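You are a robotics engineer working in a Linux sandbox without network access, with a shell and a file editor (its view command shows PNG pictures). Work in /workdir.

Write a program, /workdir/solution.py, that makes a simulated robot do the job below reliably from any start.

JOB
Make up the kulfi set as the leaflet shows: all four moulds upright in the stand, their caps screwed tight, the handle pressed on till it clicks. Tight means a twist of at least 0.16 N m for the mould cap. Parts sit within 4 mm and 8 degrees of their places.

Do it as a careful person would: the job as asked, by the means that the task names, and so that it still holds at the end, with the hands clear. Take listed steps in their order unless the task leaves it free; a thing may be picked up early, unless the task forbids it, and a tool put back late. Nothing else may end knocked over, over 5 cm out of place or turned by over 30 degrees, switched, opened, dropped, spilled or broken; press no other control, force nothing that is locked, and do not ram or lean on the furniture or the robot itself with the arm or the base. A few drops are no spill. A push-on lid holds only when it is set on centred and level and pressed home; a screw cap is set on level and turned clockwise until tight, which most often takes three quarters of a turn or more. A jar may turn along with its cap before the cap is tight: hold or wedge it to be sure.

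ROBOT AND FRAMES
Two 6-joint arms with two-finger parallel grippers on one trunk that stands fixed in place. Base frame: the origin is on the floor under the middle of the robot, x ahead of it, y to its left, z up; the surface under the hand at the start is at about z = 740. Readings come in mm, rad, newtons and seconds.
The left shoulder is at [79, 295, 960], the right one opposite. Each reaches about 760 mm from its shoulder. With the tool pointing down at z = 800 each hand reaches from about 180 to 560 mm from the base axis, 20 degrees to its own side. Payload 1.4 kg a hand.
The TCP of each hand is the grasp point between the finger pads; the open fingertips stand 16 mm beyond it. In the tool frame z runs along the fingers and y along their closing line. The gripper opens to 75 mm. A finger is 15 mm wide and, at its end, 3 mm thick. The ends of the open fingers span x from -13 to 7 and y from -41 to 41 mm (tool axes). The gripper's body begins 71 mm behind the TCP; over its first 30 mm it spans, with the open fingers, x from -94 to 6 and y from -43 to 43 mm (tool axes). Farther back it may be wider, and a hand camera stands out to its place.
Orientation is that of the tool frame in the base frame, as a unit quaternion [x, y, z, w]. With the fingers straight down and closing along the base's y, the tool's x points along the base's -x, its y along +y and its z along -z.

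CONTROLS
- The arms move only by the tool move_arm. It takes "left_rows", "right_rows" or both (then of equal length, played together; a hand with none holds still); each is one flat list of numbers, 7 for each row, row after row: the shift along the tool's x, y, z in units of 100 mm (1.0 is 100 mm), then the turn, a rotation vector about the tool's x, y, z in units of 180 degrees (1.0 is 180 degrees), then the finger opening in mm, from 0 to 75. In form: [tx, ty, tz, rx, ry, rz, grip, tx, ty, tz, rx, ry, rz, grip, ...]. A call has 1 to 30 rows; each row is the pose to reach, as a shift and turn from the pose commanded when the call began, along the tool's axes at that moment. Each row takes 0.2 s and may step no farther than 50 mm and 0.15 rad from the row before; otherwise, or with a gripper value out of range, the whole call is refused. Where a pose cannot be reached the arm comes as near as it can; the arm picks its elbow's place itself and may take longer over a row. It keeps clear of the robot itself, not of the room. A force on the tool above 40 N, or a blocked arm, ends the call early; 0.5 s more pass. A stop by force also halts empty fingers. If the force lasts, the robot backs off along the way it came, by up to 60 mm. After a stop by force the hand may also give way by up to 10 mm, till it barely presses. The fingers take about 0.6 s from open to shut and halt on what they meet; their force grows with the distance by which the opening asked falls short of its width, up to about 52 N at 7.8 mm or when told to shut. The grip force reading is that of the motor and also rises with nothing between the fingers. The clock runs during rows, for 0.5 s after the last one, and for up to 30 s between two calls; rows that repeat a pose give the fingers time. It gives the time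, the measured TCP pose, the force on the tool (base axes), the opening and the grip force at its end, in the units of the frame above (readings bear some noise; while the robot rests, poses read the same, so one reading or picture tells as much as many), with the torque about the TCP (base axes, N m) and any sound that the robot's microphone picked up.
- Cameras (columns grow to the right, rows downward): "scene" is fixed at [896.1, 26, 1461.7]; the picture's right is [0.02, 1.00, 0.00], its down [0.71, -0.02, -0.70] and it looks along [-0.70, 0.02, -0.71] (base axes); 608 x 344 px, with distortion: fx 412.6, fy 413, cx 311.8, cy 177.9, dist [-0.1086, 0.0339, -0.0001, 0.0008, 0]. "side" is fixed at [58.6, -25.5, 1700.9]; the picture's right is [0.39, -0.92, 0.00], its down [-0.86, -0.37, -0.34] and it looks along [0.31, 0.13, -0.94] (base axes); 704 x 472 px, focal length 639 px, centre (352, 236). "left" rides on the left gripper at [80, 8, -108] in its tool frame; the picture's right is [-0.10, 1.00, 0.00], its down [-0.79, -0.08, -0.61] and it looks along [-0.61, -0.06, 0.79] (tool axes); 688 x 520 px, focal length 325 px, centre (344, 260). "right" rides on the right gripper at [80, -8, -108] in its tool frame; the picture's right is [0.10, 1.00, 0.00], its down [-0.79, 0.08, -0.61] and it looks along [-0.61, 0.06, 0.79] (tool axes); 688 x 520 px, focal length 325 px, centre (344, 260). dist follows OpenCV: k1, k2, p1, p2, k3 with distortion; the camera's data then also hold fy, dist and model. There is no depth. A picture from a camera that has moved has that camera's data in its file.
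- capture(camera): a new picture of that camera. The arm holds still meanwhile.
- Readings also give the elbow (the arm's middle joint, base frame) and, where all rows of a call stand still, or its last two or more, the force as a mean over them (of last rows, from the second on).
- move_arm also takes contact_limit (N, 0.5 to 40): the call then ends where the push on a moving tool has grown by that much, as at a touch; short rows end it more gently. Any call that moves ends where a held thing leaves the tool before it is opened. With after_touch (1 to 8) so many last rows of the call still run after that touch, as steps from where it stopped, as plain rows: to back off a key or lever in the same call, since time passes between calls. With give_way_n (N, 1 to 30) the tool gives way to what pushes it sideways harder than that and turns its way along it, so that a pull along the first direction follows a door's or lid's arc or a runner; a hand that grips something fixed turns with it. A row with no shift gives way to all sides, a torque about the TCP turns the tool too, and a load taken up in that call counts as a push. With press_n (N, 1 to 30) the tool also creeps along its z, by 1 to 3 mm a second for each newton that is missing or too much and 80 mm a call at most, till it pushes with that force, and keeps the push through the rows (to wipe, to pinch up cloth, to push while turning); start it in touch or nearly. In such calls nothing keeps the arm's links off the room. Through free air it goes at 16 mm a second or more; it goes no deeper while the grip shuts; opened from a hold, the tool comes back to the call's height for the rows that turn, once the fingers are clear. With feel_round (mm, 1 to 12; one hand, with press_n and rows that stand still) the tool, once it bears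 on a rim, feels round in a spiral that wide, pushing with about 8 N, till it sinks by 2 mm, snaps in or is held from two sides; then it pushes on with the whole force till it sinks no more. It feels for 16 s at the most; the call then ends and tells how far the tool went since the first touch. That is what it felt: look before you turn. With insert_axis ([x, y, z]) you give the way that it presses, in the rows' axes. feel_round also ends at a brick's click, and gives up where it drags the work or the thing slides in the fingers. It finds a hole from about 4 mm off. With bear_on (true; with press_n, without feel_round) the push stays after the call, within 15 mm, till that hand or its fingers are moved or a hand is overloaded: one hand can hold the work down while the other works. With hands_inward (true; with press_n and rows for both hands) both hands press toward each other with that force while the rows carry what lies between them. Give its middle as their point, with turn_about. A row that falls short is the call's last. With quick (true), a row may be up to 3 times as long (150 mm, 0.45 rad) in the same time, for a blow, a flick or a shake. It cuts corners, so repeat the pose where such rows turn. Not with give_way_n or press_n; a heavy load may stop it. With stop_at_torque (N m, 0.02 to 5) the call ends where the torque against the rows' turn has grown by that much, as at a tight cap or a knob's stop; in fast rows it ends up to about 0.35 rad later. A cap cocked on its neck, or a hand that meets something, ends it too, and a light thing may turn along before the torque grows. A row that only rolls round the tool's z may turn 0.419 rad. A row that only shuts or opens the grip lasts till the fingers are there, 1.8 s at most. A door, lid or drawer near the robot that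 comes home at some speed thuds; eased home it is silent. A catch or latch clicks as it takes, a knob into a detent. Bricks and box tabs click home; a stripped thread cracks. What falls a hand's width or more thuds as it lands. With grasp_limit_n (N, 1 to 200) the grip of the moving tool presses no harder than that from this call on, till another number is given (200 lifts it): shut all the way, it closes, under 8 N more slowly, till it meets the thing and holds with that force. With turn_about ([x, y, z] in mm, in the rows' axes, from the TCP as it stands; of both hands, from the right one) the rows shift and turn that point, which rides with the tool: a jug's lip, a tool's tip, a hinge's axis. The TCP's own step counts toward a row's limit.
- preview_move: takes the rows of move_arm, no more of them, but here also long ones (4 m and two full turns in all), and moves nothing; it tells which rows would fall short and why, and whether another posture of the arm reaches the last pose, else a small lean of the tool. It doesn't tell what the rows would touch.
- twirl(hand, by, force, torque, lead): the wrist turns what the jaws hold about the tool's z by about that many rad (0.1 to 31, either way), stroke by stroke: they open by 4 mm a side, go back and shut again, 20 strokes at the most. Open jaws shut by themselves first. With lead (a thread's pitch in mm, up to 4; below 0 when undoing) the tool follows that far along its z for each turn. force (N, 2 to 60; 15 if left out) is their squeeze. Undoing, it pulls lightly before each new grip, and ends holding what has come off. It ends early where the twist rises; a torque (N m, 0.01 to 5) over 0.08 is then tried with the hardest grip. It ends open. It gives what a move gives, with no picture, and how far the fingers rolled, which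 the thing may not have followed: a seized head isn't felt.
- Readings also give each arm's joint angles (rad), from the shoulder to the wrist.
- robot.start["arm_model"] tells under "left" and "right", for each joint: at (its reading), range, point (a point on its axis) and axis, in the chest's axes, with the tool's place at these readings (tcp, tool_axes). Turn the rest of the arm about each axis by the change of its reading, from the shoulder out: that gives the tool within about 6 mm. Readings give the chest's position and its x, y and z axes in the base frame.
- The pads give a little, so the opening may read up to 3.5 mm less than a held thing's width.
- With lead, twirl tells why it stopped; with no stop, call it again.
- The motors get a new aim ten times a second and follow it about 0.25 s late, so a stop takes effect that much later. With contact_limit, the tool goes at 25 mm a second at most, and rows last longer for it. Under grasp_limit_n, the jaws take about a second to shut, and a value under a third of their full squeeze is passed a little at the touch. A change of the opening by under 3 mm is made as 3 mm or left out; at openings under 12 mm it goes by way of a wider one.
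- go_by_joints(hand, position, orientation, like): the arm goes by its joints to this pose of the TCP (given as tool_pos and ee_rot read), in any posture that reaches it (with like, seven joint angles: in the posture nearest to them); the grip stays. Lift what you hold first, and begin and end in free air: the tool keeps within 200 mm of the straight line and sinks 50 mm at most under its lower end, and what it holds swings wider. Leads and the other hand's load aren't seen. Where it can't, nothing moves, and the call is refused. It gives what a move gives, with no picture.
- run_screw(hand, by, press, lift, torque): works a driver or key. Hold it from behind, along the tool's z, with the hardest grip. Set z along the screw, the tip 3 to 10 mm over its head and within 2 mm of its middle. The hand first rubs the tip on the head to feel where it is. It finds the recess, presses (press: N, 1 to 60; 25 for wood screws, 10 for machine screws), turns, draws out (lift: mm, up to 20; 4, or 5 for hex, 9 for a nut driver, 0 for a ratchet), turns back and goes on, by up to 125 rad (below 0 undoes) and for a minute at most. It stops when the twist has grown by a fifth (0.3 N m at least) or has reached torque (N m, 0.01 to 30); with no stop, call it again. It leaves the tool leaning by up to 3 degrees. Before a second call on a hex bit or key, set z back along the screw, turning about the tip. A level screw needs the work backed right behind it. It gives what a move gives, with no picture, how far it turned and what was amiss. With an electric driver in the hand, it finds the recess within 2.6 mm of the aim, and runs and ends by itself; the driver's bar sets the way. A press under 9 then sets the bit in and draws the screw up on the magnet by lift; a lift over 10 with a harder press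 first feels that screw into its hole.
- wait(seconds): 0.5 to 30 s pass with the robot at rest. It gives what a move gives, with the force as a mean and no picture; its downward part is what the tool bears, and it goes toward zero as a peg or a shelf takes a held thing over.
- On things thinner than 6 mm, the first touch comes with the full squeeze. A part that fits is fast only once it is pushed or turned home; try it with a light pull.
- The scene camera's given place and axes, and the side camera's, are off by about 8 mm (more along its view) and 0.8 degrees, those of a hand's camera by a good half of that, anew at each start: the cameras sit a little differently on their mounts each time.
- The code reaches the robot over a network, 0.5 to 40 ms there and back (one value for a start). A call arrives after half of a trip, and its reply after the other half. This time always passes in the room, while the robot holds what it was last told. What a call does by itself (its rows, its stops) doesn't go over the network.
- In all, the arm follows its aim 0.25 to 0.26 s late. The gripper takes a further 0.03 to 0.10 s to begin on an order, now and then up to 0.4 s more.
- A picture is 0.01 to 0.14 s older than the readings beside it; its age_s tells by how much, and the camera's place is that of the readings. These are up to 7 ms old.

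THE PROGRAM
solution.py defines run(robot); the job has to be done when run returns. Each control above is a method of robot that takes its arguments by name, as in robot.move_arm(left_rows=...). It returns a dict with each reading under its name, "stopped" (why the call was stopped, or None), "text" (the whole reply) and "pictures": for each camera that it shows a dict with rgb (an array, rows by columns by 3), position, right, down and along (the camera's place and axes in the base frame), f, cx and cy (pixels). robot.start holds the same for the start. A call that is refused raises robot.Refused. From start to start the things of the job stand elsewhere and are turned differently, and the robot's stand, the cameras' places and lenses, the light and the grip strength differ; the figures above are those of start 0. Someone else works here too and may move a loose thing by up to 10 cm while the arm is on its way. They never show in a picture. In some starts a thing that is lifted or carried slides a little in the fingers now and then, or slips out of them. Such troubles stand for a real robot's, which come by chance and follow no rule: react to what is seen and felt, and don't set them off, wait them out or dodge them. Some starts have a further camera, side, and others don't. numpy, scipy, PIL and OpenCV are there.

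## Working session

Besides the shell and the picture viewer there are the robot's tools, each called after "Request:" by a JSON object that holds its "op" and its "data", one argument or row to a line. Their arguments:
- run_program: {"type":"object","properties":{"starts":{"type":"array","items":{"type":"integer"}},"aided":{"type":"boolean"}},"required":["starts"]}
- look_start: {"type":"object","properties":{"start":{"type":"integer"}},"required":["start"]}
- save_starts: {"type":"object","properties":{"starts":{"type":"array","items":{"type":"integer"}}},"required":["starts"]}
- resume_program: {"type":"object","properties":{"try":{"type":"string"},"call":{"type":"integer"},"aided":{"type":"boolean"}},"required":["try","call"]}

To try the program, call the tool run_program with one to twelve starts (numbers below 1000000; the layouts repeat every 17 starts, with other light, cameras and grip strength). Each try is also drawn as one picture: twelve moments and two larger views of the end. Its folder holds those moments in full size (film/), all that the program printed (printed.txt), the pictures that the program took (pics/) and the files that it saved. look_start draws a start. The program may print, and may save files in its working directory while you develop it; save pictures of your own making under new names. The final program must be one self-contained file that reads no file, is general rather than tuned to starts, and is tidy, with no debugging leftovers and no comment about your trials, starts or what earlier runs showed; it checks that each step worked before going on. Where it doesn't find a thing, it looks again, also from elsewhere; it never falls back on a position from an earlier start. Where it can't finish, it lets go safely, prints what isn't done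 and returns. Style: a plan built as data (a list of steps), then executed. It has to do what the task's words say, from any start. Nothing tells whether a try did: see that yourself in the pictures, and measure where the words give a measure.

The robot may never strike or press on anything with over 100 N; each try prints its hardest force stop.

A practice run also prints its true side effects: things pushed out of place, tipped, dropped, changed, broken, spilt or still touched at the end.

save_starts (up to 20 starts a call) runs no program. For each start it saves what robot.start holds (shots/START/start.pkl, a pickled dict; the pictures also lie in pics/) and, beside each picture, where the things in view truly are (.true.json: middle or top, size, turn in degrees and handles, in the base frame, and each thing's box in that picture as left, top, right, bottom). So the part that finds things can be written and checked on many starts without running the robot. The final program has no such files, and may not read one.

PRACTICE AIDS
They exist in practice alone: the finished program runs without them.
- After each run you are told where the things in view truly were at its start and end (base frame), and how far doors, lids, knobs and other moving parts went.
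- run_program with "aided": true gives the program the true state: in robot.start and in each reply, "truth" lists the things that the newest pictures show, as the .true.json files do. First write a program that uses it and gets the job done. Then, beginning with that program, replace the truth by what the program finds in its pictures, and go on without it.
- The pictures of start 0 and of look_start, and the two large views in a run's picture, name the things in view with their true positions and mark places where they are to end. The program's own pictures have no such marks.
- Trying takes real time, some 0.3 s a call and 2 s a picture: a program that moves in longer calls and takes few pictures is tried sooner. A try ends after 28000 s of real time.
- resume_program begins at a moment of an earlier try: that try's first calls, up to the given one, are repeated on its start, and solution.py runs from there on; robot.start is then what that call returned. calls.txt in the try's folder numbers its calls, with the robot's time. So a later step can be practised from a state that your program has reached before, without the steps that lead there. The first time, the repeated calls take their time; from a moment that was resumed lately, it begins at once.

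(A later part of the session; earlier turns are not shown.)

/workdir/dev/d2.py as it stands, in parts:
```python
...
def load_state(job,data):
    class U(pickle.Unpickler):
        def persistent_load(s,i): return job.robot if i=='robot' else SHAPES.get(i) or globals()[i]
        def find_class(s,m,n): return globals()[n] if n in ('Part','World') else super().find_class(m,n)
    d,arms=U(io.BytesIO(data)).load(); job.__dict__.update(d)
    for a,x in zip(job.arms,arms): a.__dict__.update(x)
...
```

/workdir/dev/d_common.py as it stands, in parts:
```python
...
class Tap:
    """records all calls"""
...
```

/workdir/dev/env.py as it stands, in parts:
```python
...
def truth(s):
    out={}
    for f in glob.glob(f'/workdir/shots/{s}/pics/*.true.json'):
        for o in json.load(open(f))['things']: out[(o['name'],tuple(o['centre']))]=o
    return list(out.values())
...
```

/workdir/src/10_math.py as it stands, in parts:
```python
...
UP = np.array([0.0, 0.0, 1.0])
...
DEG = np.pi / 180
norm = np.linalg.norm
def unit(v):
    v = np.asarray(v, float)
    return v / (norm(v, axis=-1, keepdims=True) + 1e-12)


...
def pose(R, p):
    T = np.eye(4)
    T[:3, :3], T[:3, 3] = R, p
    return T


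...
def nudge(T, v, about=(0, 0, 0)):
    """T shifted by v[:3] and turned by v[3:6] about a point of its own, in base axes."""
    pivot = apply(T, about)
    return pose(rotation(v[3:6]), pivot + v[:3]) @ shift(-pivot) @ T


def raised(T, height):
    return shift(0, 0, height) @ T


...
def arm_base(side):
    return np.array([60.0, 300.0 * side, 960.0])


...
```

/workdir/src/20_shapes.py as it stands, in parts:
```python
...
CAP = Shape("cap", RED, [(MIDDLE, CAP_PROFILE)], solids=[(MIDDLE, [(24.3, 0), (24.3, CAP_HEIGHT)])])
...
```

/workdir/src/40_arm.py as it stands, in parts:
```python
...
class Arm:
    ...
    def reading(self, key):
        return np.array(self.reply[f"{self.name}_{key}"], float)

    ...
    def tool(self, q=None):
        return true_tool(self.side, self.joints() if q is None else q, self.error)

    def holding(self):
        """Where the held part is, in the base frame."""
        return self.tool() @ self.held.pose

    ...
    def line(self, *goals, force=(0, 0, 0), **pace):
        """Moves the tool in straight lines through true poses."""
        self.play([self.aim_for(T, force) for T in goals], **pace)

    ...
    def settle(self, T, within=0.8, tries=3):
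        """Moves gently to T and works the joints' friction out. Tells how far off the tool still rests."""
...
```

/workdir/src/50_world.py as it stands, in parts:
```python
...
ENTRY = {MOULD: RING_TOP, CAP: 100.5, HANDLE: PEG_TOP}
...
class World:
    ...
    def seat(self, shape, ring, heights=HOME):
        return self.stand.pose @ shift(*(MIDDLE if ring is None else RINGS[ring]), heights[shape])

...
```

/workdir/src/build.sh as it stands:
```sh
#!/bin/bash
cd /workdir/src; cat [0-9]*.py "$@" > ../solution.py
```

```bash
cd /workdir && cat src/60_workplace.py src/70_job.py src/90_run.py
```

```text
# ---------------------------------------------------------------- getting about and looking

COUNTS = {CAP: 4, HANDLE: 1, MOULD: 4}
PLACES = [(shape, ring) for shape in (MOULD, CAP) for ring in range(4)] + [(HANDLE, None)]
SIGHT_LINES = unit([(0, -0.38, 1), (0, -0.1, 1), (0.55, -0.25, 1), (-0.55, -0.25, 1)])
SURVEYS = [[(-40, 80), (-20, 260), (100, 170)], [(-120, 150), (40, 20), (120, 320), (-90, 360)]]
LEVEL = (8, 8, 1.0, 0.006, 0.006, 0.2)
ANYHOW = (8, 8, 8, 0.25, 0.25, 0.25)
SLIPS = np.array([(0, 0, 0, 0, a, 0) for a in (0.12, -0.12, 0.27, -0.27)]
                 + [(x, 0, z, 0, 0, 0) for x, z in ((6, 0), (-6, 0), (0, 6), (0, -6))])


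def good(fit):
    return fit.share > 0.5 and fit.found > 12


class Workplace:
    """Moves the two arms about the table, one at a time, and keeps track of what is on it."""

    def __init__(self, robot):
        self.robot, self.world = robot, None
        self.arms = [Arm(robot, name) for name in SIDES]
        self.calibrated = self.surveyed = False

    def other(self, arm):
        return self.arms[arm is self.arms[0]]

    # getting about
    def park(self, *arms):
        for arm in arms or self.arms:
            goal = inverse(arm.side, pose(rz(arm.side * 40 * DEG) @ DOWN, (245, arm.side * 470, 1000)))[0]
            if abs(arm.joints() - goal).max() > 0.1:
                arm.follow(self.world.route(arm, goal) if self.world else [goal])

    def travel(self, arm, T):
        self.park(self.other(arm))
        q, room = arm.solve(T)
        if room < 0:
            raise Failed(f"the {arm.name} arm cannot reach {T[:3, 3].round()}")
        arm.follow(self.world.route(arm, q))

    def viewpoints(self, arm, point, distance, pitches, rolls=(0,), lines=SIGHT_LINES):
        """Tool poses, well clear of everything, that put a point into the free half of the hand's picture."""
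        out = point - arm_base(arm.side)
        for line, yaw, pitch, roll in itertools.product(lines, (0, -30, 30), pitches, rolls):
            R = rz(np.arctan2(out[1], out[0]) + yaw * DEG) @ ry(-pitch * DEG) @ DOWN @ rz(roll * DEG)
            T = pose(R, point - R @ apply(arm.mount, line * distance))
            q, room = arm.solve(T, 1)
            if room > 0.2 and T[2, 3] > BOARD_Z + 95 and self.world.clearance(arm, q, OPEN) > 35:
                yield T

    def view(self, arm, point, distance):
        """Takes a picture of a point from as steeply above as the arm can."""
        for pitch in (-10, 0, 12, 25, 40, -25):
            for T in self.viewpoints(arm, point, distance, [pitch], lines=SIGHT_LINES[:1]):
                self.travel(arm, T)
                return [self.look(arm)]
        return []

    def look(self, arm):
        """A picture from the hand. What the hand holds is measured afresh in it, as it may have slid or swung."""
        picture, held = arm.look(), arm.held
        if held:
            fit_from = lambda slip: fit_body([picture], held.shape, arm.tool() @ twist(slip) @ held.pose,
                                             [4] * 3 + [0.12] * 3, self.world.backdrop(), (14, 8, 4, 3))
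            fit = fit_from(np.zeros(6))
            if fit.share < 0.85:
                fit = max([fit, *map(fit_from, SLIPS)], key=lambda fit: fit.found)
            if not good(fit):
                raise Failed(f"the {held.shape.name} is not in the fingers as it should be")
            held.pose = inv(arm.tool()) @ fit.pose
            picture.own_parts.append((held.shape, inv(arm.mount) @ held.pose, 0))
        return picture

    def watch(self, worker):
        """A picture of the stand from the other hand, which keeps clear of the working one."""
        arm, point = self.other(worker), apply(self.world.stand.pose, (0, 0, RING_TOP))
        views = itertools.chain(*(self.viewpoints(arm, point, distance, (30, 40, 20), lines=SIGHT_LINES[:1])
                                  for distance in (320, 380, 440)))
        for goal in (arm.solve(T)[0] for T in views):
            if all(arm.gap_to(worker, q) > 60 for q in between([arm.joints(), goal], 0.15)):
                break
        else:
            raise Failed(f"the {arm.name} arm has no room to watch")
        if abs(arm.joints() - goal).max() > 0.1:
            arm.follow([goal])
        picture, hand = arm.look(), gripper_parts(worker.tool(), worker.opening())
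        picture.own_parts = in_view(picture, hand + ([(worker.held.shape, worker.holding(), 0)] if worker.held else []))
        return picture

    # calibration
    def overview(self):
        """The poses of the board and the stand, from the fixed camera, itself fitted to the robot's bar."""
        picture = Picture(self.robot.capture(camera="scene")["pictures"]["scene"], on_hand=False)
        score, xy, turn = search(picture.from_above(picture.colours[GREEN], BOARD_Z), BOARD, 0.0,
                                 np.arange(-12, 13, 3) * DEG, 1)[0]
        board = fit_body([picture], BOARD, pose(rz(turn), (*xy, BOARD_Z)), (15, 15, 0.1, 1e-4, 1e-4, 0.05),
                         [(TABLE, np.eye(4), 0)], (8, 4, 3)).pose
        stand = self.find_stand([picture], World(board, board))
        if score < 0.25 or stand is None:
            raise Failed("the kit board and the stand do not show in the scene camera")

        def poses(x):
            both = nudge(board, np.r_[x[6:8], 0, 0, 0, x[8]])
            return both, nudge(both @ inv(board) @ stand, np.r_[x[9:11], 0, 0, 0, x[11]])

        def layout(x):
            bodies = [(BAR, np.eye(4), 1), (TABLE, np.eye(4), 0), *zip((BOARD, STAND), poses(x), (1, 1))]
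            return [in_view(picture, bodies, picture.camera @ twist(x[:6]))]

        spread = [6, 6, 10] + [0.012] * 3 + [20, 20, 0.03, 4, 4, 0.02]
        return poses(Fit([picture], layout, spread, (14, 10, 6, 4, 3, 3)).x)

    def calibrate(self):
        """Measures each arm's errors against the stand, which has to stay put meanwhile."""
        self.park()
        self.world = World(*self.overview())
        for arm in self.arms:
            self.calibrate_arm(arm)
        self.park()
        if norm(self.overview()[1][:3, 3] - self.world.stand.pose[:3, 3]) > 4:
            raise Failed("the stand has moved during the calibration")
        self.calibrated = True

    def calibrate_arm(self, arm):
        arm.forget()
        middle, pictures = self.world.stand.middle(), []
        views = [*self.viewpoints(arm, middle, 220, (-20, 0, 22), (-90, -40, 0, 40, 90)),
                 *self.viewpoints(arm, middle, 300, (-12, 12), (-70, 0, 70)),
                 *self.viewpoints(arm, middle, 240, (42, 58))]
        views = views[::1 + len(views) // 100]
        postures = [arm.solve(T, 1)[0] for T in views]
        doubt = lambda q: np.diag(arm.camera_doubt(q)) @ ([1] * 3 + [200**2] * 3)
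        for _ in range(min(14, len(views))):
            rating = [doubt(q) if pictures else T[2, 3] - 200 * strain(arm, T) for q, T in zip(postures, views)]
            index = int(np.argmax(rating))
            postures.pop(index)
            self.travel(arm, views.pop(index))
            if not pictures:
                arm.fit_mount([arm.look()])
            pictures.append(self.sight_stand(arm))
            if len(arm.sightings) == 9:
                arm.fit_mount(pictures[:6])
                return arm.fit_errors()
        raise Failed(f"the {arm.name} camera does not see the stand well enough")

    def sight_stand(self, arm):
        """Measures the camera's pose from its picture of the stand, and refits the arm's errors."""
        picture = arm.look()
        bodies = [(STAND, self.world.stand.pose, 1)] + self.world.backdrop(self.world.stand)
        root = 3 * np.linalg.cholesky(arm.camera_doubt(arm.joints()))
        layout = lambda x: [in_view(picture, bodies, picture.camera @ twist(root @ x))]
        fit = Fit([picture], layout, np.ones(6), (14, 8, 4, 3))
        if fit.share < 0.75:
            right, down = picture.displacement(layout(np.zeros(6))[0], ORANGE) / picture.focal
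            start = np.linalg.solve(root, (0, 0, 0, down, -right, 0))
            fit = max(fit, Fit([picture], layout, np.ones(6), (24, 16, 12, 8, 4, 3), start), key=lambda f: f.found)
        if fit.share > 0.6 and fit.found > 80:
            arm.add_sighting(picture.camera @ twist(root @ fit.x), root @ fit.covariance @ root.T)
            arm.fit_errors()
        return picture

    # finding things
    def find_stand(self, pictures, world):
        """The stand's pose, turned as nearly as may be as it was; None if it does not show."""
        orange = np.max([picture.from_above(picture.colours[ORANGE], BOARD_Z + 15) for picture in pictures], 0)
        orange *= apply(inv(world.board.pose), np.dstack([MAP, MAP[..., 0]]))[..., 0] < BOARD_HALF[0] + 10
        orange *= world.beyond_board(np.dstack([MAP, MAP[..., 0]])) < 100
        xy = search(orange, STAND, 0.0, [0.0], 1)[0][1]
        best = None
        for turn in np.array([0, 18, -18, 36, -36]) * DEG:
            trial = World(world.board.pose, world.stand.pose)
            trial.fitted = {place: Part(part.shape, part.pose) for place, part in world.fitted.items()}
            trial.move(trial.stand, pose(rz(turn) @ world.stand.pose[:3, :3], (*xy, BOARD_Z)))
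            fit = fit_body(pictures, STAND, trial.stand.pose, (15, 15, 0.1, 1e-4, 1e-4, 0.15),
                           trial.backdrop(trial.stand), (14, 8, 5, 3, 3))
            best = max(best or fit, fit, key=lambda f: f.found)
        return best.pose if good(best) else None

    def refit(self, pictures, part, spread, spans=(16, 8, 4, 3)):
        """Corrects a part's pose from pictures. Tells whether it showed where it was thought to be."""
        fit = fit_body(pictures, part.shape, part.pose, spread, self.world.backdrop(part), spans)
        if good(fit):
            self.world.move(part, fit.pose)
        return good(fit)

    def fit_loose(self, pictures, shape, xy, turn, *without):
        """Fits a loose part as lying flat and, at the board's edge or if that fits badly, as propped up."""
        world, backdrop = self.world, self.world.backdrop(*without)
        point = np.r_[xy, BOARD_Z]
        flat = fit_body(pictures, shape, lying(shape, xy, turn, world.floor(point)), LEVEL, backdrop)
        at_edge = -0.5 * shape.radius < world.beyond_board(point) < shape.radius + 5
        if flat.share > 0.65 and not at_edge:
            return flat
        outward = unit([world.beyond_board(point + step) - world.beyond_board(point) for step in np.eye(3)])
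        tipped = nudge(lying(shape, xy, turn), np.r_[-3 * UP, 0.35 * np.cross(UP, outward)], shape.centre)
        propped = max((fit_body(pictures, shape, T, ANYHOW, backdrop, (16, 12, 8, 5, 3, 3)) for T in (flat.pose, tipped)),
                      key=lambda fit: fit.found)
        return propped if propped.found > 1.12 * flat.found else flat

    def relocate(self, picture, part):
        """Corrects the pose of a loose part or the stand from a close picture, or fails if it has gone."""
        if part is self.world.stand:
            seen = self.refit([picture], part, LEVEL)
        else:
            turn = 0.0 if part.shape is CAP else np.arctan2(*part.pose[1::-1, 2])
            fit = self.fit_loose([picture], part.shape, part.middle()[:2], turn, part)
            seen, part.pose = good(fit), fit.pose
        if not seen:
            raise Failed(f"the {part.shape.name} is not where it was")

    def evidence(self, pictures, shape):
        """A map of where the pictures show this shape's colour that nothing known accounts for."""
        known = [(BAR, np.eye(4), 0)] + [(part.shape, part.pose, 0) for part in self.world.parts()]
        total, weight = 0, 1e-3
        for picture in pictures:
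            free = (picture.render(in_view(picture, known), 4) == NOTHING).astype(np.float32)
            free = cv2.resize(cv2.erode(free, np.ones((3, 3), np.uint8)), tuple(picture.size))
            z = BOARD_Z + RESTING[shape][1]
            near = (300 / norm(np.dstack([MAP, np.full(MAP.shape[:2], z)]) - picture.camera[:3, 3], axis=2)) ** 6
            total = total + near * picture.from_above(picture.colours[shape.colour] * free, z)
            weight = weight + near * picture.from_above(free, z)
        cells = np.dstack([MAP, MAP[..., 0]])
        allowed = self.world.beyond_board(cells) < (-4 if shape is MOULD else 120)
        off_leaflet = ramp(apply(inv(self.world.board.pose), cells)[..., 0] - BOARD_HALF[0], 150, 20)
        return total / weight * allowed * off_leaflet

    def find_loose(self, pictures):
        """Finds the parts that are not on the stand. Tells whether all of them showed."""
        world = self.world
        world.loose = []
        for shape, count in COUNTS.items():
            wanted = count - sum(part.shape is shape for part in world.fitted.values())
            turns = [0.0] if shape is CAP else np.arange(0, 360, 10) * DEG
            places = search(self.evidence(pictures, shape), shape, RESTING[shape][0], turns, wanted + 3) if wanted else []
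            for score, xy, turn in places:
                if wanted and score > 0.15:
                    nearest = sorted(pictures, key=lambda picture: norm(picture.camera[:2, 3] - xy))[:4]
                    fit = max((self.fit_loose(nearest, shape, xy, turn + flip)
                               for flip in ((0,) if shape is CAP else (0, np.pi))), key=lambda f: f.found)
                    if good(fit):
                        world.loose.append(Part(shape, fit.pose))
                        wanted -= 1
        return len(world.loose) + len(world.fitted) == len(PLACES)

    def find_fitted(self, pictures):
        """Brings up to date which parts sit on the stand."""
        world = self.world
        for place in PLACES:
            part = world.fitted.pop(place, None) or Part(place[0], world.seat(*place))
            if (presence(pictures, part.shape, part.pose, world.backdrop()) or 0) > 0.6:
                world.fitted[place] = part

    def survey(self):
        """Looks over the table and finds everything; if something is missing, from more places."""
        world, pictures = self.world, []
        for points in SURVEYS:
            for arm in self.arms:
                arm.grip = OPEN
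                for x, y in points:
                    pictures += self.view(arm, apply(world.board.pose, (x, arm.side * y, 0)), 320)
            world.loose = []
            self.refit(pictures, world.board, (10, 10, 0.1, 1e-4, 1e-4, 0.02))
            if not self.refit(pictures, world.stand, LEVEL):
                stand = self.find_stand(pictures, world)
                if stand is None:
                    continue
                world.move(world.stand, stand)
            self.find_fitted(pictures)
            self.surveyed = True
            if self.find_loose(pictures):
                return
        if not self.surveyed:
            raise Failed("the stand is not to be seen")


# ---------------------------------------------------------------- the steps of the job
< truncated lines 278-333 >
..."""Brings the open fingers down round something."""
        arm.settle(backed(T, 22), 2.0)
        if arm.settle(T, 1.2) > 3.5:
            raise Failed("the fingers came down on something")

    def shut(self, arm, shape):
        grip = GRIPS[shape]
        arm.set_grip(0, grip.squeeze)
        if not grip.widths[0] < arm.opening() < grip.widths[1]:
            raise Failed(f"the fingers shut on {arm.opening():.0f} mm, not on the {shape.name}")

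    def lift(self, arm, height=50):
        arm.line(backed(arm.tool(), height), mm=20, rest=1)
        self.look(arm)

    def let_go(self, arm, opening):
        """Takes the load off the arm, opens the fingers and draws them back."""
        T = arm.tool()
        arm.trim = np.zeros(6)
        arm.line(T, rest=1)
        arm.set_grip(opening)
        arm.held = None
        arm.line(backed(T), mm=20)

    def way_round(self, arm, goal, entry=0.0):
        """The best tool pose that puts the held part at a goal, or None."""
        return self.world.best_spin(arm, arm.held.shape, goal, inv(arm.held.pose), entry)[1]

    def put_down(self, arm, spots):
        """Sets the held part down at the first of these poses on the table that suits the way it is held."""
        shape = arm.held.shape
        for spot in spots:
            tool = self.way_round(arm, spot)
            if tool is not None:
                break
        else:
            raise Failed(f"there is nowhere to put the {shape.name} down")
        goal = lambda: aligned(tool, arm.held.pose, spot)
        self.travel(arm, raised(goal(), 35))
        self.look(arm)
        arm.settle(raised(goal(), 12), 1.2)
        arm.line(goal(), force=-1.5 * UP, mm=5, rest=1)
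        part = Part(shape, arm.holding())
        if part.middle()[2] > apply(spot, shape.centre)[2] + 5:
            raise Failed(f"something is in the way of the {shape.name}")
        self.let_go(arm, GRIPS[shape].opening)
        self.world.loose.append(part)
        self.relocate(self.look(arm), part)

    def set_aside(self, part, onward=lambda spot: 0.0, shunned=None):
        """Moves a loose part to a free spot, where its onward way is easy. Tells whether there was one."""
        world, choice = self.world, GRIPS[part.shape].carrying
        if not world.transfer(self.arms, part, part.pose, choice):
            return False
        least, best, spots = np.inf, None, world.spots(part, shunned)[:80]
        for rank, spot in enumerate(spots):
            cost = 0.1 * rank + onward(spot) if 0.1 * rank < least else np.inf
            if cost < least:
                cost += cost_of(world.transfer(self.arms, part, spot, choice))
                least, best = min((least, best), (cost, spot), key=lambda option: option[0])
        if best is not None:
            arm = self.take(part, lambda: world.transfer(self.arms, part, best, choice))
            self.lift(arm)
            self.put_down(arm, [best] + spots)
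        return best is not None

    def fetch(self, shape, ring):
        """Picks up a part of this shape in a way that suits its place, first moving things if need be."""
        world = self.world
        for _ in range(4):
            costs = {part: cost_of(world.fitting(self.arms, part, ring)) for part in world.loose if part.shape is shape}
            if not costs:
                raise Failed(f"no loose {shape.name} is to be seen")
            easiest = min(costs, key=costs.get)
            if costs[easiest] > EASY and any(self.bring_nearer(part, ring) for part in costs):
                continue
            if costs[easiest] < np.inf:
                arm = self.take(easiest, lambda: world.fitting(self.arms, easiest, ring))
                self.lift(arm)
                return arm
            crowding = {other: min(norm(other.middle() - part.middle()) for part in costs)
                        for other in world.loose if other not in costs}
            if not any(crowding[other] < 130 and self.set_aside(other) for other in sorted(crowding, key=crowding.get)):
                break
        raise Failed(f"no {shape.name} lies so that it can be taken")

    def bring_nearer(self, part, ring):
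        def onward(spot):
            cost = cost_of(self.world.fitting(self.arms, part, ring, spot))
            return cost if cost < EASY - 0.3 else np.inf

        return self.set_aside(part, onward)

    # the stand
    def bring_stand(self):
        """Moves the stand, no farther than need be, so that each ring can be worked from above."""
        world, stand = self.world, self.world.stand
        for place in world.work_places(self.arms)[:60:12]:
            if all(self.set_aside(part, shunned=place) for part in world.in_the_way(place)):
                break
        else:
            raise Failed("there is no room for the stand within reach")
        arm = self.take(stand, lambda: world.transfer(self.arms, stand, place, GRIPS[STAND].carrying))
        start = arm.tool()
        end = shift(place[:3, 3] - stand.pose[:3, 3]) @ start
        arm.line(raised(start, 50), force=2.5 * UP, mm=10)
        arm.line(raised(end, 50), force=2.5 * UP, mm=15)
        arm.line(raised(end, 12), force=2.5 * UP, mm=10)
        arm.line(end, force=-1.0 * UP, mm=4, rest=1)
        world.move(stand, arm.holding())
        self.let_go(arm, GRIPS[STAND].opening)
        world.move(stand, lying(STAND, stand.pose[:2, 3], np.arctan2(*stand.pose[1::-1, 0])))
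        self.relocate(self.look(arm), stand)

    # fitting parts
    def bring(self, shape, ring, height):
        """Fetches a part and holds it so high over the entry of its place.

        Returns the arm and a function that gives the tool's pose for any such height, by the newest pictures.
        """
        arm = self.fetch(shape, ring)
        tool = self.way_round(arm, self.world.seat(shape, ring), travel_in(shape))
        if tool is None:
            raise Failed(f"the {shape.name} sits awry in the fingers")
        over = lambda height: aligned(tool, arm.held.pose, raised(self.world.seat(shape, ring, ENTRY), height))
        self.travel(arm, over(height))
        return arm, over

    def sunk(self, arm, ring, force):
        """How far the held part has gone in past the entry of its place, while it is pushed with this force."""
        return self.world.seat(arm.held.shape, ring, ENTRY)[2, 3] - arm.holding()[2, 3] - FLEX * force

    def feel_in(self, arm, T, ring, depth, searches):
        """Pushes the held part down from T, and circles (force, radius, tilt) till it has gone in so deep."""
        for force, radius, tilt in searches:
            poses = circling(T, arm.held.pose[:3, 3], radius, tilt * DEG) if radius or tilt else []
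            arm.line(T, *[U for U in poses if arm.solve(U)[1] > 0.05], force=-force * UP, mm=6, rest=1)
            if self.sunk(arm, ring, force) > depth:
                return
        raise Failed(f"the {arm.held.shape.name} does not go in")

    def confirm(self, picture, shape, ring):
        """Checks that a part that was just let go stands in its place."""
        world = self.world
        part = Part(shape, world.seat(shape, ring))
        if (presence([picture], shape, part.pose, world.backdrop()) or 0) < 0.6:
            raise Failed(f"the {shape.name} is not in its place")
        world.fitted[shape, ring] = part

    def seat_mould(self):
        """Puts a mould into the empty ring that lies farthest from the left arm."""
        world, depth = self.world, ENTRY[MOULD] - HOME[MOULD]
        ring = max((ring for ring in range(4) if (MOULD, ring) not in world.fitted),
                   key=lambda ring: norm(world.seat(MOULD, ring)[:3, 3] - arm_base(1)))
        arm, over = self.bring(MOULD, ring, HOVER)
        self.look(arm)
        self.relocate(self.watch(arm), world.stand)
        for height in (8, -24):
            if arm.settle(over(height), 1.5) > 6:
                raise Failed("the mould does not enter its ring")
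        self.feel_in(arm, over(-depth), ring, depth - 2.5, [(2, 0, 0), (3, 3, 0), (4, 6, 0)])
        self.let_go(arm, 56)
        self.confirm(self.watch(arm), MOULD, ring)

    def set_cap(self, ring):
        world = self.world
        arm, over = self.bring(CAP, ring, 45)
        picture, mould = self.look(arm), world.fitted[MOULD, ring]
        self.relocate(picture, world.stand)
        self.refit([picture], mould, (1.5, 1.5, 0.5, 0.03, 0.03, 1e-3), (8, 5, 3, 3))
        to_mouth = shift(*(apply(mould.pose, (0, 0, MOULD_LENGTH)) - world.seat(CAP, ring)[:3, 3])[:2], 0)
        arm.settle(to_mouth @ over(6))
        self.feel_in(arm, to_mouth @ over(-2), ring, 5.5, CAP_SEARCH)
        self.let_go(arm, 60)
        self.confirm(self.look(arm), CAP, ring)

    # screwing
    def screw_stance(self, ring):
        """The arm and the grasp on a cap from which a whole stroke can be turned most easily."""
        world, options = self.world, []
        cap = world.fitted[CAP, ring]
        for arm, spin in itertools.product(self.arms, SPINS):
            grasp = pose(rz(spin), np.zeros(3)) @ GRIPS[CAP].fitting[0]
            poses = [rolled(world.seat(CAP, ring) @ grasp, a) for a in np.linspace(0, STROKE, 7)]
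            cost = world.risk(arm, poses + [backed(poses[0])], 58, [cap, world.fitted[MOULD, ring]])
            options.append((cost + 0.2 * max(strain(arm, T) for T in poses), arm, grasp))
        cost, arm, grasp = min(options, key=lambda option: option[0])
        if cost == np.inf:
            raise Failed("neither arm can turn the cap where it is")
        return arm, grasp

    def stroke(self, arm, ring, across):
        """Wedges the mould by its gripped cap, turns the cap clockwise and eases off. Gives the twists felt."""
        start, twists = arm.tool(), []
        inward = unit((self.world.stand.pose[:3, 3] - start[:3, 3]) * (1, 1, 0))
        force = across * inward - WEDGE_DOWN * UP
        arm.trim = np.zeros(6)
        arm.line(start, force=-0.7 * WEDGE_DOWN * UP, mm=10)
        arm.line(arm.tool(), force=force, mm=10)
        for _ in range(5):
            T = arm.tool()
            if norm((T - start)[:3, 3]) > 22 or angle(T[:3, 2], start[:3, 2]) > 12 * DEG:
                raise Failed("the mould gives way")
            arm.line(*[rolled(T, a * STROKE / 5) for a in (0.25, 0.5, 0.75, 1)], force=force, mm=15, rad=0.145)
            twists.append(arm.reading("wrist_torque")[2])
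        T = arm.tool()
        upright = pose(swing(T[:3, 2], start[:3, 2]) @ T[:3, :3], start[:3, 3])
        arm.line(upright, force=-0.4 * WEDGE_DOWN * UP, mm=10)
        arm.line(upright, mm=10)
        arm.set_grip(58)
        return twists

    def tighten_cap(self, ring):
        """Turns the cap stroke by stroke till it drags the wedged mould round with a twist well over tight."""
        world = self.world
        arm, grasp = self.screw_stance(ring)
        at = lambda: raised(world.seat(CAP, ring), 1) @ grasp
        arm.grip = 58
        self.travel(arm, backed(at()))
        self.relocate(self.look(arm), world.stand)
        self.come_down(arm, at())
        for count in range(MOST_STROKES):
            self.shut(arm, CAP)
            twists = self.stroke(arm, ring, WEDGE_ACROSS + max(count - 3, 0))
            if count > 2 and np.median(twists[-3:]) > TIGHT:
                break
            arm.line(*[rolled(at(), a) for a in np.linspace(STROKE - 0.2, 0, 12)], rad=0.145, rest=1)
            self.relocate(self.look(arm), world.stand)
            arm.settle(at(), 1.5)
        else:
            raise Failed("the cap does not get tight")
        arm.line(backed(arm.tool()), mm=20)
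        self.relocate(self.look(arm), world.stand)
        world.fitted[CAP, ring].home = True

    # the handle
    def set_handle(self):
        world = self.world
        arm, over = self.bring(HANDLE, None, HOVER)
        self.look(arm)
        self.relocate(self.watch(arm), world.stand)
        arm.settle(over(6), 0.6, tries=4)
        self.feel_in(arm, over(-2), None, 3, [(3, 0, 0), (2, 3, 0), (3, 6, 0)])
        for force in (10, 18, 26, 32):
            arm.line(arm.tool(), force=-force * UP, mm=5, rest=1)
            self.sunk(arm, None, force)
            if "click" in arm.reply["text"]:
                break
        arm.line(over(-9), mm=10)
        self.let_go(arm, 46)
        self.confirm(self.watch(arm), HANDLE, None)
        world.fitted[HANDLE, None].home = True

    # after a mishap
    def recover(self):
        """Gets both hands empty and clear. What a hand still holds is laid on the board."""
        for arm in self.arms:
            if arm.held and arm.held.shape is not STAND and arm.opening() > GRIPS[arm.held.shape].widths[0]:
                arm.line(raised(arm.tool(), 55), mm=15)
                self.put_down(arm, self.world.spots(Part(arm.held.shape, arm.holding())))
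            elif arm.tool()[2, 3] < BOARD_Z + 170:
                self.let_go(arm, min(max(arm.opening() + 12, 30), OPEN) if arm.grip == 0 else arm.grip)
            arm.held = None
        self.surveyed = False
# ---------------------------------------------------------------- the plan

MOST_FAILURES = 14

Step = collections.namedtuple("Step", "title action arguments done")


def has(job, place):
    return bool(job.world) and place in job.world.fitted


def is_home(job, place):
    return has(job, place) and job.world.fitted[place].home


def moulds_in(job):
    return sum(has(job, (MOULD, ring)) for ring in range(4))


def stand_in_reach(job):
    return bool(job.world) and (moulds_in(job) > 0 or spare_reach(job.arms, job.world.stand.pose) > 0)


PLAN = [
    Step("calibrate the arms", Job.calibrate, (), lambda job: job.calibrated),
    Step("find the parts", Job.survey, (), lambda job: job.surveyed),
    Step("bring the stand within reach", Job.bring_stand, (), stand_in_reach),
    *[Step(f"stand mould {n} upright", Job.seat_mould, (), lambda job, n=n: moulds_in(job) >= n) for n in (1, 2, 3, 4)],
    *[step for ring in range(4) for step in (
        Step(f"set cap {ring + 1} on", Job.set_cap, (ring,), lambda job, ring=ring: has(job, (CAP, ring))),
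        Step(f"screw cap {ring + 1} tight", Job.tighten_cap, (ring,), lambda job, ring=ring: is_home(job, (CAP, ring))))],
    Step("set the handle on", Job.set_handle, (), lambda job: has(job, (HANDLE, None))),
]


def run(robot):
    """Does the first step that is not done, again and again. A step that fails is cleared up and tried anew."""
    job, failures = Job(robot), 0
    while failures < MOST_FAILURES:
        step = next((step for step in PLAN if not step.done(job)), None)
        if step is None:
            break
        try:
            step.action(job, *step.arguments)
        except (Failed, robot.Refused) as trouble:
            print(f"Could not {step.title}: {trouble}.")
            failures += 1
            job.recover()
    job.park()
    left = [step.title for step in PLAN if not step.done(job)]
    print("Not done: " + "; ".join(left) + "." if left else "The kulfi set is made up.")
```

```bash
cd /workdir && sed -n 1,62p src/70_job.py; echo ------; cat dev/d_common.py dev/d2.py dev/d3.py dev/mkdev.sh dev/calls.py dev/off.py dev/env.py
```

```text
# ---------------------------------------------------------------- the steps of the job

EASY = 1.6
# Screwing: the mould is wedged in its ring by a push down and toward the stand's middle (N).
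WEDGE_DOWN, WEDGE_ACROSS = 25.0, 8.0
STROKE, MOST_STROKES = 190 * DEG, 9
TIGHT = 0.24
FLEX = 0.2
CAP_SEARCH = [(4, 0, 0), (4, 0, 6), (7, 0, 7), (4, 5, 7), (10, 0, 8)]


def cost_of(hold):
    return hold.cost if hold else np.inf


def rolled(T, a):
    return T @ pose(rz(a), np.zeros(3))


def circling(T, about, radius=0.0, tilt=0.0, turns=2):
    """Poses that wind out from T and in again, shifted level and tilted about a point of the tool."""
    steps = np.linspace(0, 1, 10 * turns + 1)[1:]
    sizes = np.minimum(np.minimum(steps / (0.8 if radius else 0.1), (1 - steps) / 0.2), 1)
    ways = np.c_[np.cos(2 * np.pi * turns * steps), np.sin(2 * np.pi * turns * steps), 0 * steps] * sizes[:, None]
    return [nudge(T, np.r_[radius * way, tilt * np.cross(UP, way)], about) for way in ways]


class Job(Workplace):
    """The steps. Each one checks its result and raises Failed if that is not as it should be."""

    # taking and leaving
    def take(self, part, plan):
        """Picks up a part with the Hold that plan() gives for it as it lies. Returns the arm that has it."""
        world, grip = self.world, GRIPS[part.shape]
        for _ in range(4):
            hold = plan()
            if not hold:
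                raise Failed(f"no way to take the {part.shape.name} as it lies")
            arm, before = hold.arm, part.pose
            arm.grip = grip.opening
            self.travel(arm, backed(hold.pick))
            self.relocate(self.look(arm), part)
            pick = part.pose @ inv(before) @ hold.pick
            change = untwist(inv(hold.pick) @ pick)
            if norm(change[:3]) < 8 and norm(change[3:]) < 0.15 and world.risk(arm, [pick], grip.opening, [part]) < np.inf:
                break
        else:
            raise Failed(f"the {part.shape.name} does not keep still")
        self.come_down(arm, pick)
        self.shut(arm, part.shape)
        arm.held = Part(part.shape, inv(arm.tool()) @ part.pose)
        if part in world.loose:
            world.loose.remove(part)
        return arm

    def come_down(self, arm, T):
        """Brings the open fingers down round something."""
        arm.settle(backed(T, 22), 2.0)
        if arm.settle(T, 1.2) > 3.5:
            raise Failed("the fingers came down on something")

    def shut(self, arm, shape):
------
# ---- dev only
import pickle, time, traceback
np.set_printoptions(suppress=True, precision=1, linewidth=200)
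class Tap:
    """records all calls"""
    def __init__(s, robot): s._r=robot; s.start=robot.start; s.Refused=robot.Refused; s.log=[]; s.truth={}; s.note(robot.start); s.t0=time.time(); s.busy=0
    def note(s, r):
        for n in {o['name'] for o in r.get('truth') or []}: s.truth[n]=[o for o in r['truth'] if o['name']==n]
    def __getattr__(s, name):
        def f(**k):
            t=time.time(); r=getattr(s._r,name)(**k); s.busy+=time.time()-t; s.log.append((name,k,r)); s.note(r)
            if name!='capture':
                ex=[l for l in extra(r) if not l.startswith('stops so far')]
                if ex: print('    >>',len(s.log),*ex)
            return r
        return f
def extra(r):
    return [l for l in r['text'].split('\n') if not l.startswith(('left_','right_','t:','chest','left joints','right joints'))]
def show(a,tag=''):
    T=a.tool(); r=a.reply; h=a.name; e=a.read_pose()[:3,3]-a.command[:3,3]
    print(f'#{len(a.robot.log)}',tag,h,'t',r['t'],T[:3,3],'z',np.degrees(T[:2,2]),'lag',e,'F',r[h+'_ft_force'],'M',r[h+'_wrist_torque'],'g',r[h+'_grip_width'],r[h+'_grasp_force'])
TRUE_NAME={'stand':'kulfi stand','mould':'kulfi mould','cap':'mould cap','handle':'stand handle','kit board':'green kit board'}
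def versus(robot,shape,T):
    c=apply(T,shape.centre); L=robot.truth.get(TRUE_NAME[shape.name]); txt=f'{shape.name} {c} tilt {np.degrees(angle(T[:3,2],UP)):.1f} dir {np.degrees(np.arctan2(T[1,2],T[0,2])):.0f}'
    if not L: return txt
    o=min(L,key=lambda o:norm(np.array(o['centre'])-c)); return txt+f" | true {o['centre']} tilt {o['tilt']} off {c-o['centre']}"
def P(x,y,z,yaw=0,pitch=0,roll=0): return pose(rz(yaw*DEG)@ry(-pitch*DEG)@DOWN@rz(roll*DEG),[x,y,z])
# ---- dev only: logging, state saving, resuming
import base64, io, zlib
SHAPES={s.name:s for s in (BOARD,STAND,MOULD,CAP,HANDLE)}
class Pk(pickle.Pickler):
    def persistent_id(s,o):
        if isinstance(o,Shape): return o.name
        if isinstance(o,Tap): return 'robot'
        if o is World or o is Part: return o.__name__
def dump_state(job):
    b=io.BytesIO(); arms=[{k:v for k,v in a.__dict__.items() if k not in('reply','sightings')} for a in job.arms]
    Pk(b).dump(({k:v for k,v in job.__dict__.items() if k not in ('arms','robot')},arms)); return b.getvalue()
def load_state(job,data):
    class U(pickle.Unpickler):
        def persistent_load(s,i): return job.robot if i=='robot' else SHAPES.get(i) or globals()[i]
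        def find_class(s,m,n): return globals()[n] if n in ('Part','World') else super().find_class(m,n)
    d,arms=U(io.BytesIO(data)).load(); job.__dict__.update(d)
    for a,x in zip(job.arms,arms): a.__dict__.update(x)
JOB=[]; STATE=None; BASE=0; UNTIL=None; STOP_ON_FAIL=False; VERBOSE=True
def wrap(cls,name,after):
    old=getattr(cls,name)
    def f(s,*a,**k):
        r=old(s,*a,**k); after(s,r,*a,**k); return r
    setattr(cls,name,f)
def N(s): return '#%d'%(BASE+len(s.robot.log))
def instrument():
    wrap(Arm,'settle',lambda s,r,T,*a,**k: print('    ',N(s),'settle %.1f'%r,T[:3,3],'trim',s.trim*1e3) if VERBOSE or r>(a[0] if a else .7)*1.5 else None)
    wrap(Job,'shut',lambda s,r,arm,shape: print('    ',N(s),'shut',shape.name,arm.name,arm.opening(),arm.tool()[:3,3],'z',arm.tool()[:3,2]*90))
    def lk(s,r,arm):
        if arm.held and VERBOSE: print('    ',N(s),'held',versus(s.robot,arm.held.shape,arm.holding()),'in tool',apply(arm.held.pose,arm.held.shape.centre),np.degrees(arm.held.pose[:3,2]))
    wrap(Workplace,'look',lk)
    wrap(Workplace,'relocate',lambda s,r,p,part: print('    ',N(s),'seen',versus(s.robot,part.shape,part.pose)) if VERBOSE else None)
    wrap(Job,'sunk',lambda s,r,arm,ring,force: print('    ',N(s),'sunk %.1f'%r,force,'F',arm.reading('ft_force'),'tilt %.1f'%np.degrees(angle(arm.holding()[:3,2],UP))))
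    wrap(Job,'stroke',lambda s,r,*a: print('    ',N(s),'stroke',[float(v) for v in r] if hasattr(r,'__iter__') else r))
    wrap(Arm,'settle',lambda s,r,*a,**k: open(f'state_{N(s)[1:]}.pkl','wb').write(dump_state(JOB[0])))
    def sv(s,r):
        print('    ',N(s),'fitted',[(k[0].name,k[1]) for k in s.world.fitted])
        for p in [s.world.stand]+s.world.loose: print('       ',versus(s.robot,p.shape,p.pose))
    wrap(Workplace,'survey',sv)
_presence=presence
def presence(*a):
    v=_presence(*a)
    if VERBOSE: print("       presence",a[1].name,v)
    return v
_run=run; _Job=Job
class Stop(BaseException): pass
def run(robot):
    global Job,PLAN
    robot=Tap(robot); instrument(); job=_Job(robot); JOB.append(job)
    if STATE: load_state(job,zlib.decompress(base64.b64decode(STATE)))
    def logged(step):
        def action(job,*a):
            n=BASE+len(robot.log); open(f'state_{n}.pkl','wb').write(dump_state(job))
            print(f'#{n} == {step.title}  (real {time.time()-robot.t0:.0f}, busy {robot.busy:.0f}, t {robot.log[-1][2].get("t") if robot.log else 0})')
            if UNTIL and step.title.startswith(UNTIL): raise Stop()
            try: return getattr(job,step.action.__name__)(*a)
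            except Failed:
                print(N(job),'FAILED at',[f.name for f in traceback.extract_tb(__import__('sys').exc_info()[2])][1:])
                if STOP_ON_FAIL: traceback.print_exc(limit=0); raise Stop()
                raise
        return step._replace(action=action)
    PLAN=[logged(s) for s in PLAN]; Job=lambda r: job
    try: _run(robot)
    except Stop: pass
    except Exception: traceback.print_exc()
    print('end real',round(time.time()-robot.t0),'calls',len(robot.log))
    pickle.dump(robot.log,open('log.pkl','wb'))
def run(robot):
    robot=Tap(robot); job=_Job(robot); load_state(job,zlib.decompress(base64.b64decode(STATE))); L,R=job.arms; w=job.world
    T=L.tool(); c=L.held.pose[:3,3]; u=T[:3,1]*(1,1,0); print('u',u)
    def near(n,p): return min(robot.truth[n],key=lambda o:norm(np.array(o['centre'])-p))
    def st(tag):
        p=L.look(); C=near('mould cap',T[:3,3]); M=near('kulfi mould',T[:3,3]); H=L.holding()
        f=fit_body([p],CAP,H,[2]*3+[.1]*3,w.backdrop(),(8,5,3,3)); H2=f.pose
        print(tag,'held',apply(H,(0,0,0)),np.degrees(H[:2,2]),'seen',H2[:3,3],np.degrees(H2[:2,2]),'F',L.reading('ft_force'),'cap',C['centre'],C['tilt'],C['yaw'],'mould',M['centre'],M['tilt'],M['yaw'],robot.truth['kulfi stand'][0]['centre'])
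    at=lambda d,z,a: nudge(T,np.r_[d*u+z*UP,a*DEG*np.cross(UP,u)],c)
    st('hover')
    L.settle(at(4,0,10)); st('tilted')
    L.line(at(4,-7,10),force=-3*UP,mm=4,rest=1); st('down')
    for d in (1,-2,-5,-8):
        L.line(at(d,-7,10),force=-3*UP,mm=2,rest=1); st(f'd {d}')
    for a in (6,3,0,-3):
        L.line(at(-6,-9,a),force=-5*UP,mm=2,rad=.03,rest=1); st(f'a {a}')
    L.line(at(0,-9,0),force=-5*UP,mm=2,rad=.03,rest=1); st(f'back')
    pickle.dump(robot.log,open('log.pkl','wb'))
#!/bin/bash
# mkdev.sh [RUN CALL] -- "python settings"
cd /workdir; S=""
if [ -n "$2" ]; then S=$(python3 -c "import zlib,base64;print('BASE=$2; STATE=%r'%base64.b64encode(zlib.compress(open('runs/$1/state_$2.pkl','rb').read())))"); fi
printf '%s\n%s\n' "$S" "$3" > /tmp/settings.py
src/build.sh ../dev/d_common.py ../dev/d2.py $4 /tmp/settings.py
# calls.py RUN BASE FROM TO
import sys,pickle
run,base,a,b=sys.argv[1],*map(int,sys.argv[2:5])
L=pickle.load(open(f'/workdir/runs/{run}/log.pkl','rb'))
for i,(name,k,r) in enumerate(L,1+base):
    if a<=i<=b:
        if name=='capture': print(i,'capture',k['camera']); continue
        h='left' if 'left_rows' in k else 'right'; R=k[h+'_rows']
        print(i,h[0],len(R)//7,'last',[round(v*100,1) for v in R[-7:-4]],[round(v*180,1) for v in R[-4:-1]],R[-1],'t',r['t'],r[h+'_tool_pos'],'F',r[h+'_ft_force'],'M',r[h+'_wrist_torque'],'g',r[h+'_grip_width'],*[l for l in r['text'].split('\n') if not l.startswith(('left_','right_','t:','chest','left joints','right joints','stops so far'))])
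# offline: job state from a run + pictures from its log.  J=Off(run,state_call); p=J.pic(call)
exec(open('/workdir/dev/replay.py').read()); exec(open('/workdir/dev/d2.py').read().split('_run=run')[0])
class Off:
    def __init__(s,run,n,base=0,k=None,state_run=None):
        s.L=pickle.load(open(f'/workdir/runs/{run}/log.pkl','rb')); s.base=base
        class R: start=start(int(run.split('start')[1].split('_')[0])%17); Refused=Exception
        s.R=R; s.job=Job(Tap(R)); load_state(s.job,open(f'/workdir/runs/{state_run or run}/state_{n}.pkl','rb').read()); s.world=s.job.world
    def goto(s,call):
        for name,k,r in s.L[:call-s.base]:
            if name=='move_arm':
                for a in s.job.arms:
                    if f'{a.name}_rows' in k: a.reply=r
    def pic(s,call):
        s.goto(call); name,k,r=s.L[call-1-s.base]; assert name=='capture',name
        arm=[a for a in s.job.arms if a.name==k['camera']][0]; s.R.capture=staticmethod(lambda **k: r); s.arm=arm; s.truth=r.get('truth'); return arm.look()
    def calls(s,a=0,b=None):
        for i,(name,k,r) in list(enumerate(s.L,1+s.base))[a and a-1-s.base:b and b-s.base]:
            if name=='capture': print(i,'capture',k['camera']); continue
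            h='left' if 'left_rows' in k else 'right'; print(i,h,len(k[h+'_rows'])//7,'t',r['t'],r[h+'_tool_pos'],'F',r[h+'_ft_force'],'M',r[h+'_wrist_torque'],'g',r[h+'_grip_width'],*[l for l in extra(r) if 'stops so far' not in l])
import pickle,sys,time,json,glob,os
for f in sorted(glob.glob('/workdir/src/[0-9]*.py')): exec(compile(open(f).read(),f,'exec'))
np.set_printoptions(suppress=True, precision=1, linewidth=200)
def start(s): return pickle.load(open(f'/workdir/shots/{s}/start.pkl','rb'))
def truth(s):
    out={}
    for f in glob.glob(f'/workdir/shots/{s}/pics/*.true.json'):
        for o in json.load(open(f))['things']: out[(o['name'],tuple(o['centre']))]=o
    return list(out.values())
def named(L,n): return [o for o in L if n in o['name']]
```

```bash
cd /workdir && ls runs; ls runs/024_start0 | head -30; tail -40 runs/024_start0/printed.txt; cat start0/pics/000_scene.true.json 2>/dev/null | head -50
```

```text
002_start2
003_start0
004_start0
005_start2
006_start0
006_start13
007_start0
008_start0
009_start0
010_start0
011_start0
012_start0
013_start0
014_start0
015_start0
016_start0
016_start1
017_start0
018_start0
019_start0
020_start0
021_start0
022_start0
023_start0
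024_start0
calls.txt
film
film.png
log.pkl
pics
printed.txt
solution.py
u [-0.2  1.   0. ]
hover held [408.3  55.6 859.4] [0.2 0.1] seen [408.4  55.4 859.4] [-0.1  0.8] F [-2.6  1.4 -0.7] cap [408.0, 54.0, 868.0] 0 -118.0 mould [408.0, 53.0, 804.0] 0 -107.0 [369.0, 16.0, 779.0]
tilted held [407.3  59.6 859. ] [-2.5  9.7] seen [407.5  59.5 858.9] [-2.8  9.7] F [-0.8  0.3 -1.2] cap [407.0, 60.0, 867.0] 10 -118.0 mould [408.0, 53.0, 804.0] 0 -107.0 [369.0, 16.0, 779.0]
down held [406.6  62.2 851. ] [-2.3  8.9] seen [406.7  62.  851. ] [-2. 10.] F [-0.1 -0.2  2.2] cap [406.0, 63.0, 860.0] 9 -118.0 mould [408.0, 53.0, 804.0] 0 -107.0 [369.0, 16.0, 779.0]
d 1 held [406.   60.8 850.9] [-2.1  8.8] seen [406.   60.6 851. ] [-1.5  9.7] F [-5.6  3.7  0.9] cap [406.0, 63.0, 860.0] 9 -118.0 mould [408.0, 53.0, 804.0] 0 -107.0 [369.0, 16.0, 779.0]
d -2 held [406.1  60.2 851. ] [-2.   8.8] seen [406.2  60.  851. ] [-1.6  9.6] F [-2.9  2.4  1.1] cap [406.0, 62.0, 860.0] 9 -118.0 mould [408.0, 53.0, 805.0] 1 -107.0 [369.0, 16.0, 779.0]
d -5 held [406.3  58.1 851.1] [-1.9  8.6] seen [406.4  57.9 851.1] [-1.4  9.4] F [-2.7  2.4  1.7] cap [407.0, 60.0, 861.0] 9 -118.0 mould [408.0, 52.0, 805.0] 2 -107.0 [369.0, 16.0, 779.0]
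d -8 held [406.7  57.  851.5] [-1.8  8.4] seen [406.8  56.8 851.5] [-1.3  9.2] F [-2.5  2.4  2.4] cap [407.0, 59.0, 861.0] 8 -118.0 mould [408.0, 52.0, 805.0] 3 -107.0 [369.0, 16.0, 779.0]
a 6 held [407.   56.9 851.3] [-0.9  4.9] seen [407.3  56.8 851.2] [-0.2  6. ] F [-3.   2.8  4.3] cap [407.0, 58.0, 861.0] 5 -118.0 mould [408.0, 52.0, 805.0] 3 -107.0 [369.0, 16.0, 779.0]
a 3 held [407.2  57.  851.6] [-0.3  2. ] seen [407.2  57.  851.6] [0.9 2.9] F [-3.5  2.   4.8] cap [407.0, 58.0, 861.0] 2 -118.0 mould [408.0, 52.0, 805.0] 3 -107.0 [369.0, 16.0, 779.0]
a 0 held [407.6  57.  851.9] [ 0.6 -0.8] seen [407.8  57.  851.7] [ 1.4 -0.3] F [-3.6  2.2  4. ] cap [408.0, 57.0, 862.0] 1 -118.0 mould [408.0, 52.0, 805.0] 3 -107.0 [369.0, 16.0, 779.0]
a -3 held [407.7  56.8 852.8] [ 1.4 -3.6] seen [407.9  56.8 852.7] [ 1.9 -2.9] F [-4.   4.1  4.2] cap [408.0, 56.0, 863.0] 4 -118.0 mould [408.0, 52.0, 805.0] 3 -107.0 [369.0, 16.0, 779.0]
back held [407.9  58.5 851.6] [ 0.  -0.7] seen [408.1  58.5 851.3] [ 0.6 -0.3] F [-0.4 -0.5  5.2] cap [407.0, 57.0, 862.0] 1 -118.0 mould [408.0, 52.0, 805.0] 3 -107.0 [369.0, 16.0, 779.0]
```

View /workdir/start0/pics/000_scene.png

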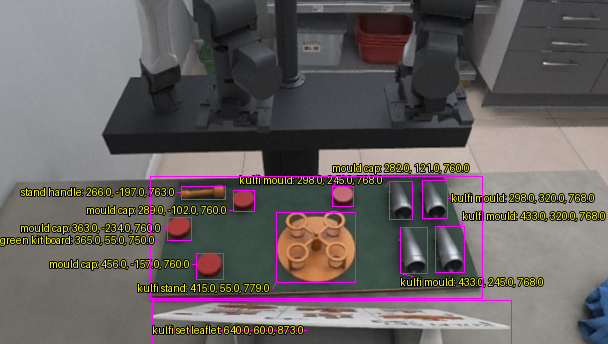

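```bash
cd /workdir && cat > dev/d3.py <<'EOF'
def run(robot):
    robot=Tap(robot); job=_Job(robot); load_state(job,zlib.decompress(base64.b64decode(STATE))); L,R=job.arms; w=job.world
    T=L.tool(); c=L.held.pose[:3,3]; H0=L.holding(); u=unit(np.cross(UP,T[:3,3]-arm_base(1))*(1,1,0)); v=np.cross(UP,u); print('u',u,H0[:3,3],w.seat(CAP,0,ENTRY)[:3,3])
    T=raised(T,w.seat(CAP,0,ENTRY)[2,3]-H0[2,3]); M0=(T@L.held.pose)[:3,3]
    def near(n,p): return min(robot.truth[n],key=lambda o:norm(np.array(o['centre'])-p))
    def st(tag,pic=True):
        H=L.holding(); rel=H[:3,3]-M0; s=f'{tag:8s} d {rel@u:.1f} v {rel@v:.1f} z {rel[2]:.1f} a {np.degrees(H[:3,2]@u):.1f} b {np.degrees(H[:3,2]@v):.1f} F {L.reading("ft_force")}'
        if pic:
            robot.capture(camera='left'); C=near('mould cap',T[:3,3]); M=near('kulfi mould',T[:3,3])
            s+=f" cap {C['centre']} {C['tilt']} mould {M['centre']} {M['tilt']} {robot.truth['kulfi stand'][0]['centre']}"
        print(s)
    at=lambda d,z,a: nudge(T,np.r_[d*u+z*UP,a*DEG*np.cross(UP,u)],c)
    st('hover')
    L.settle(at(4,6,15)); st('tilted')
    L.line(at(4,0,15),mm=3,rest=1); st('down')
    L.line(at(-4,0.5,15),mm=3,rest=1); st('pull')
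    L.line(at(-4,0.5,15),force=-2.5*u,mm=3,rest=1); st('force')
    for a in (10,5,0,-3):
        L.line(at(-4,-4.5+20.35*np.sin(a*DEG),a),force=-2.5*u,mm=3,rad=.04,rest=1); st(f'a {a}')
    L.line(at(-4,-6,-3),force=-2*u-3*UP,mm=3,rad=.03,rest=1); st(f'push')
    L.line(at(0,-8,0),force=-5*UP,mm=3,rad=.03,rest=1); st(f'back')
    pickle.dump(robot.log,open('log.pkl','wb'))
EOF
dev/mkdev.sh 022_start0 201 "" ../dev/d3.py
```

```text
(no output)
```

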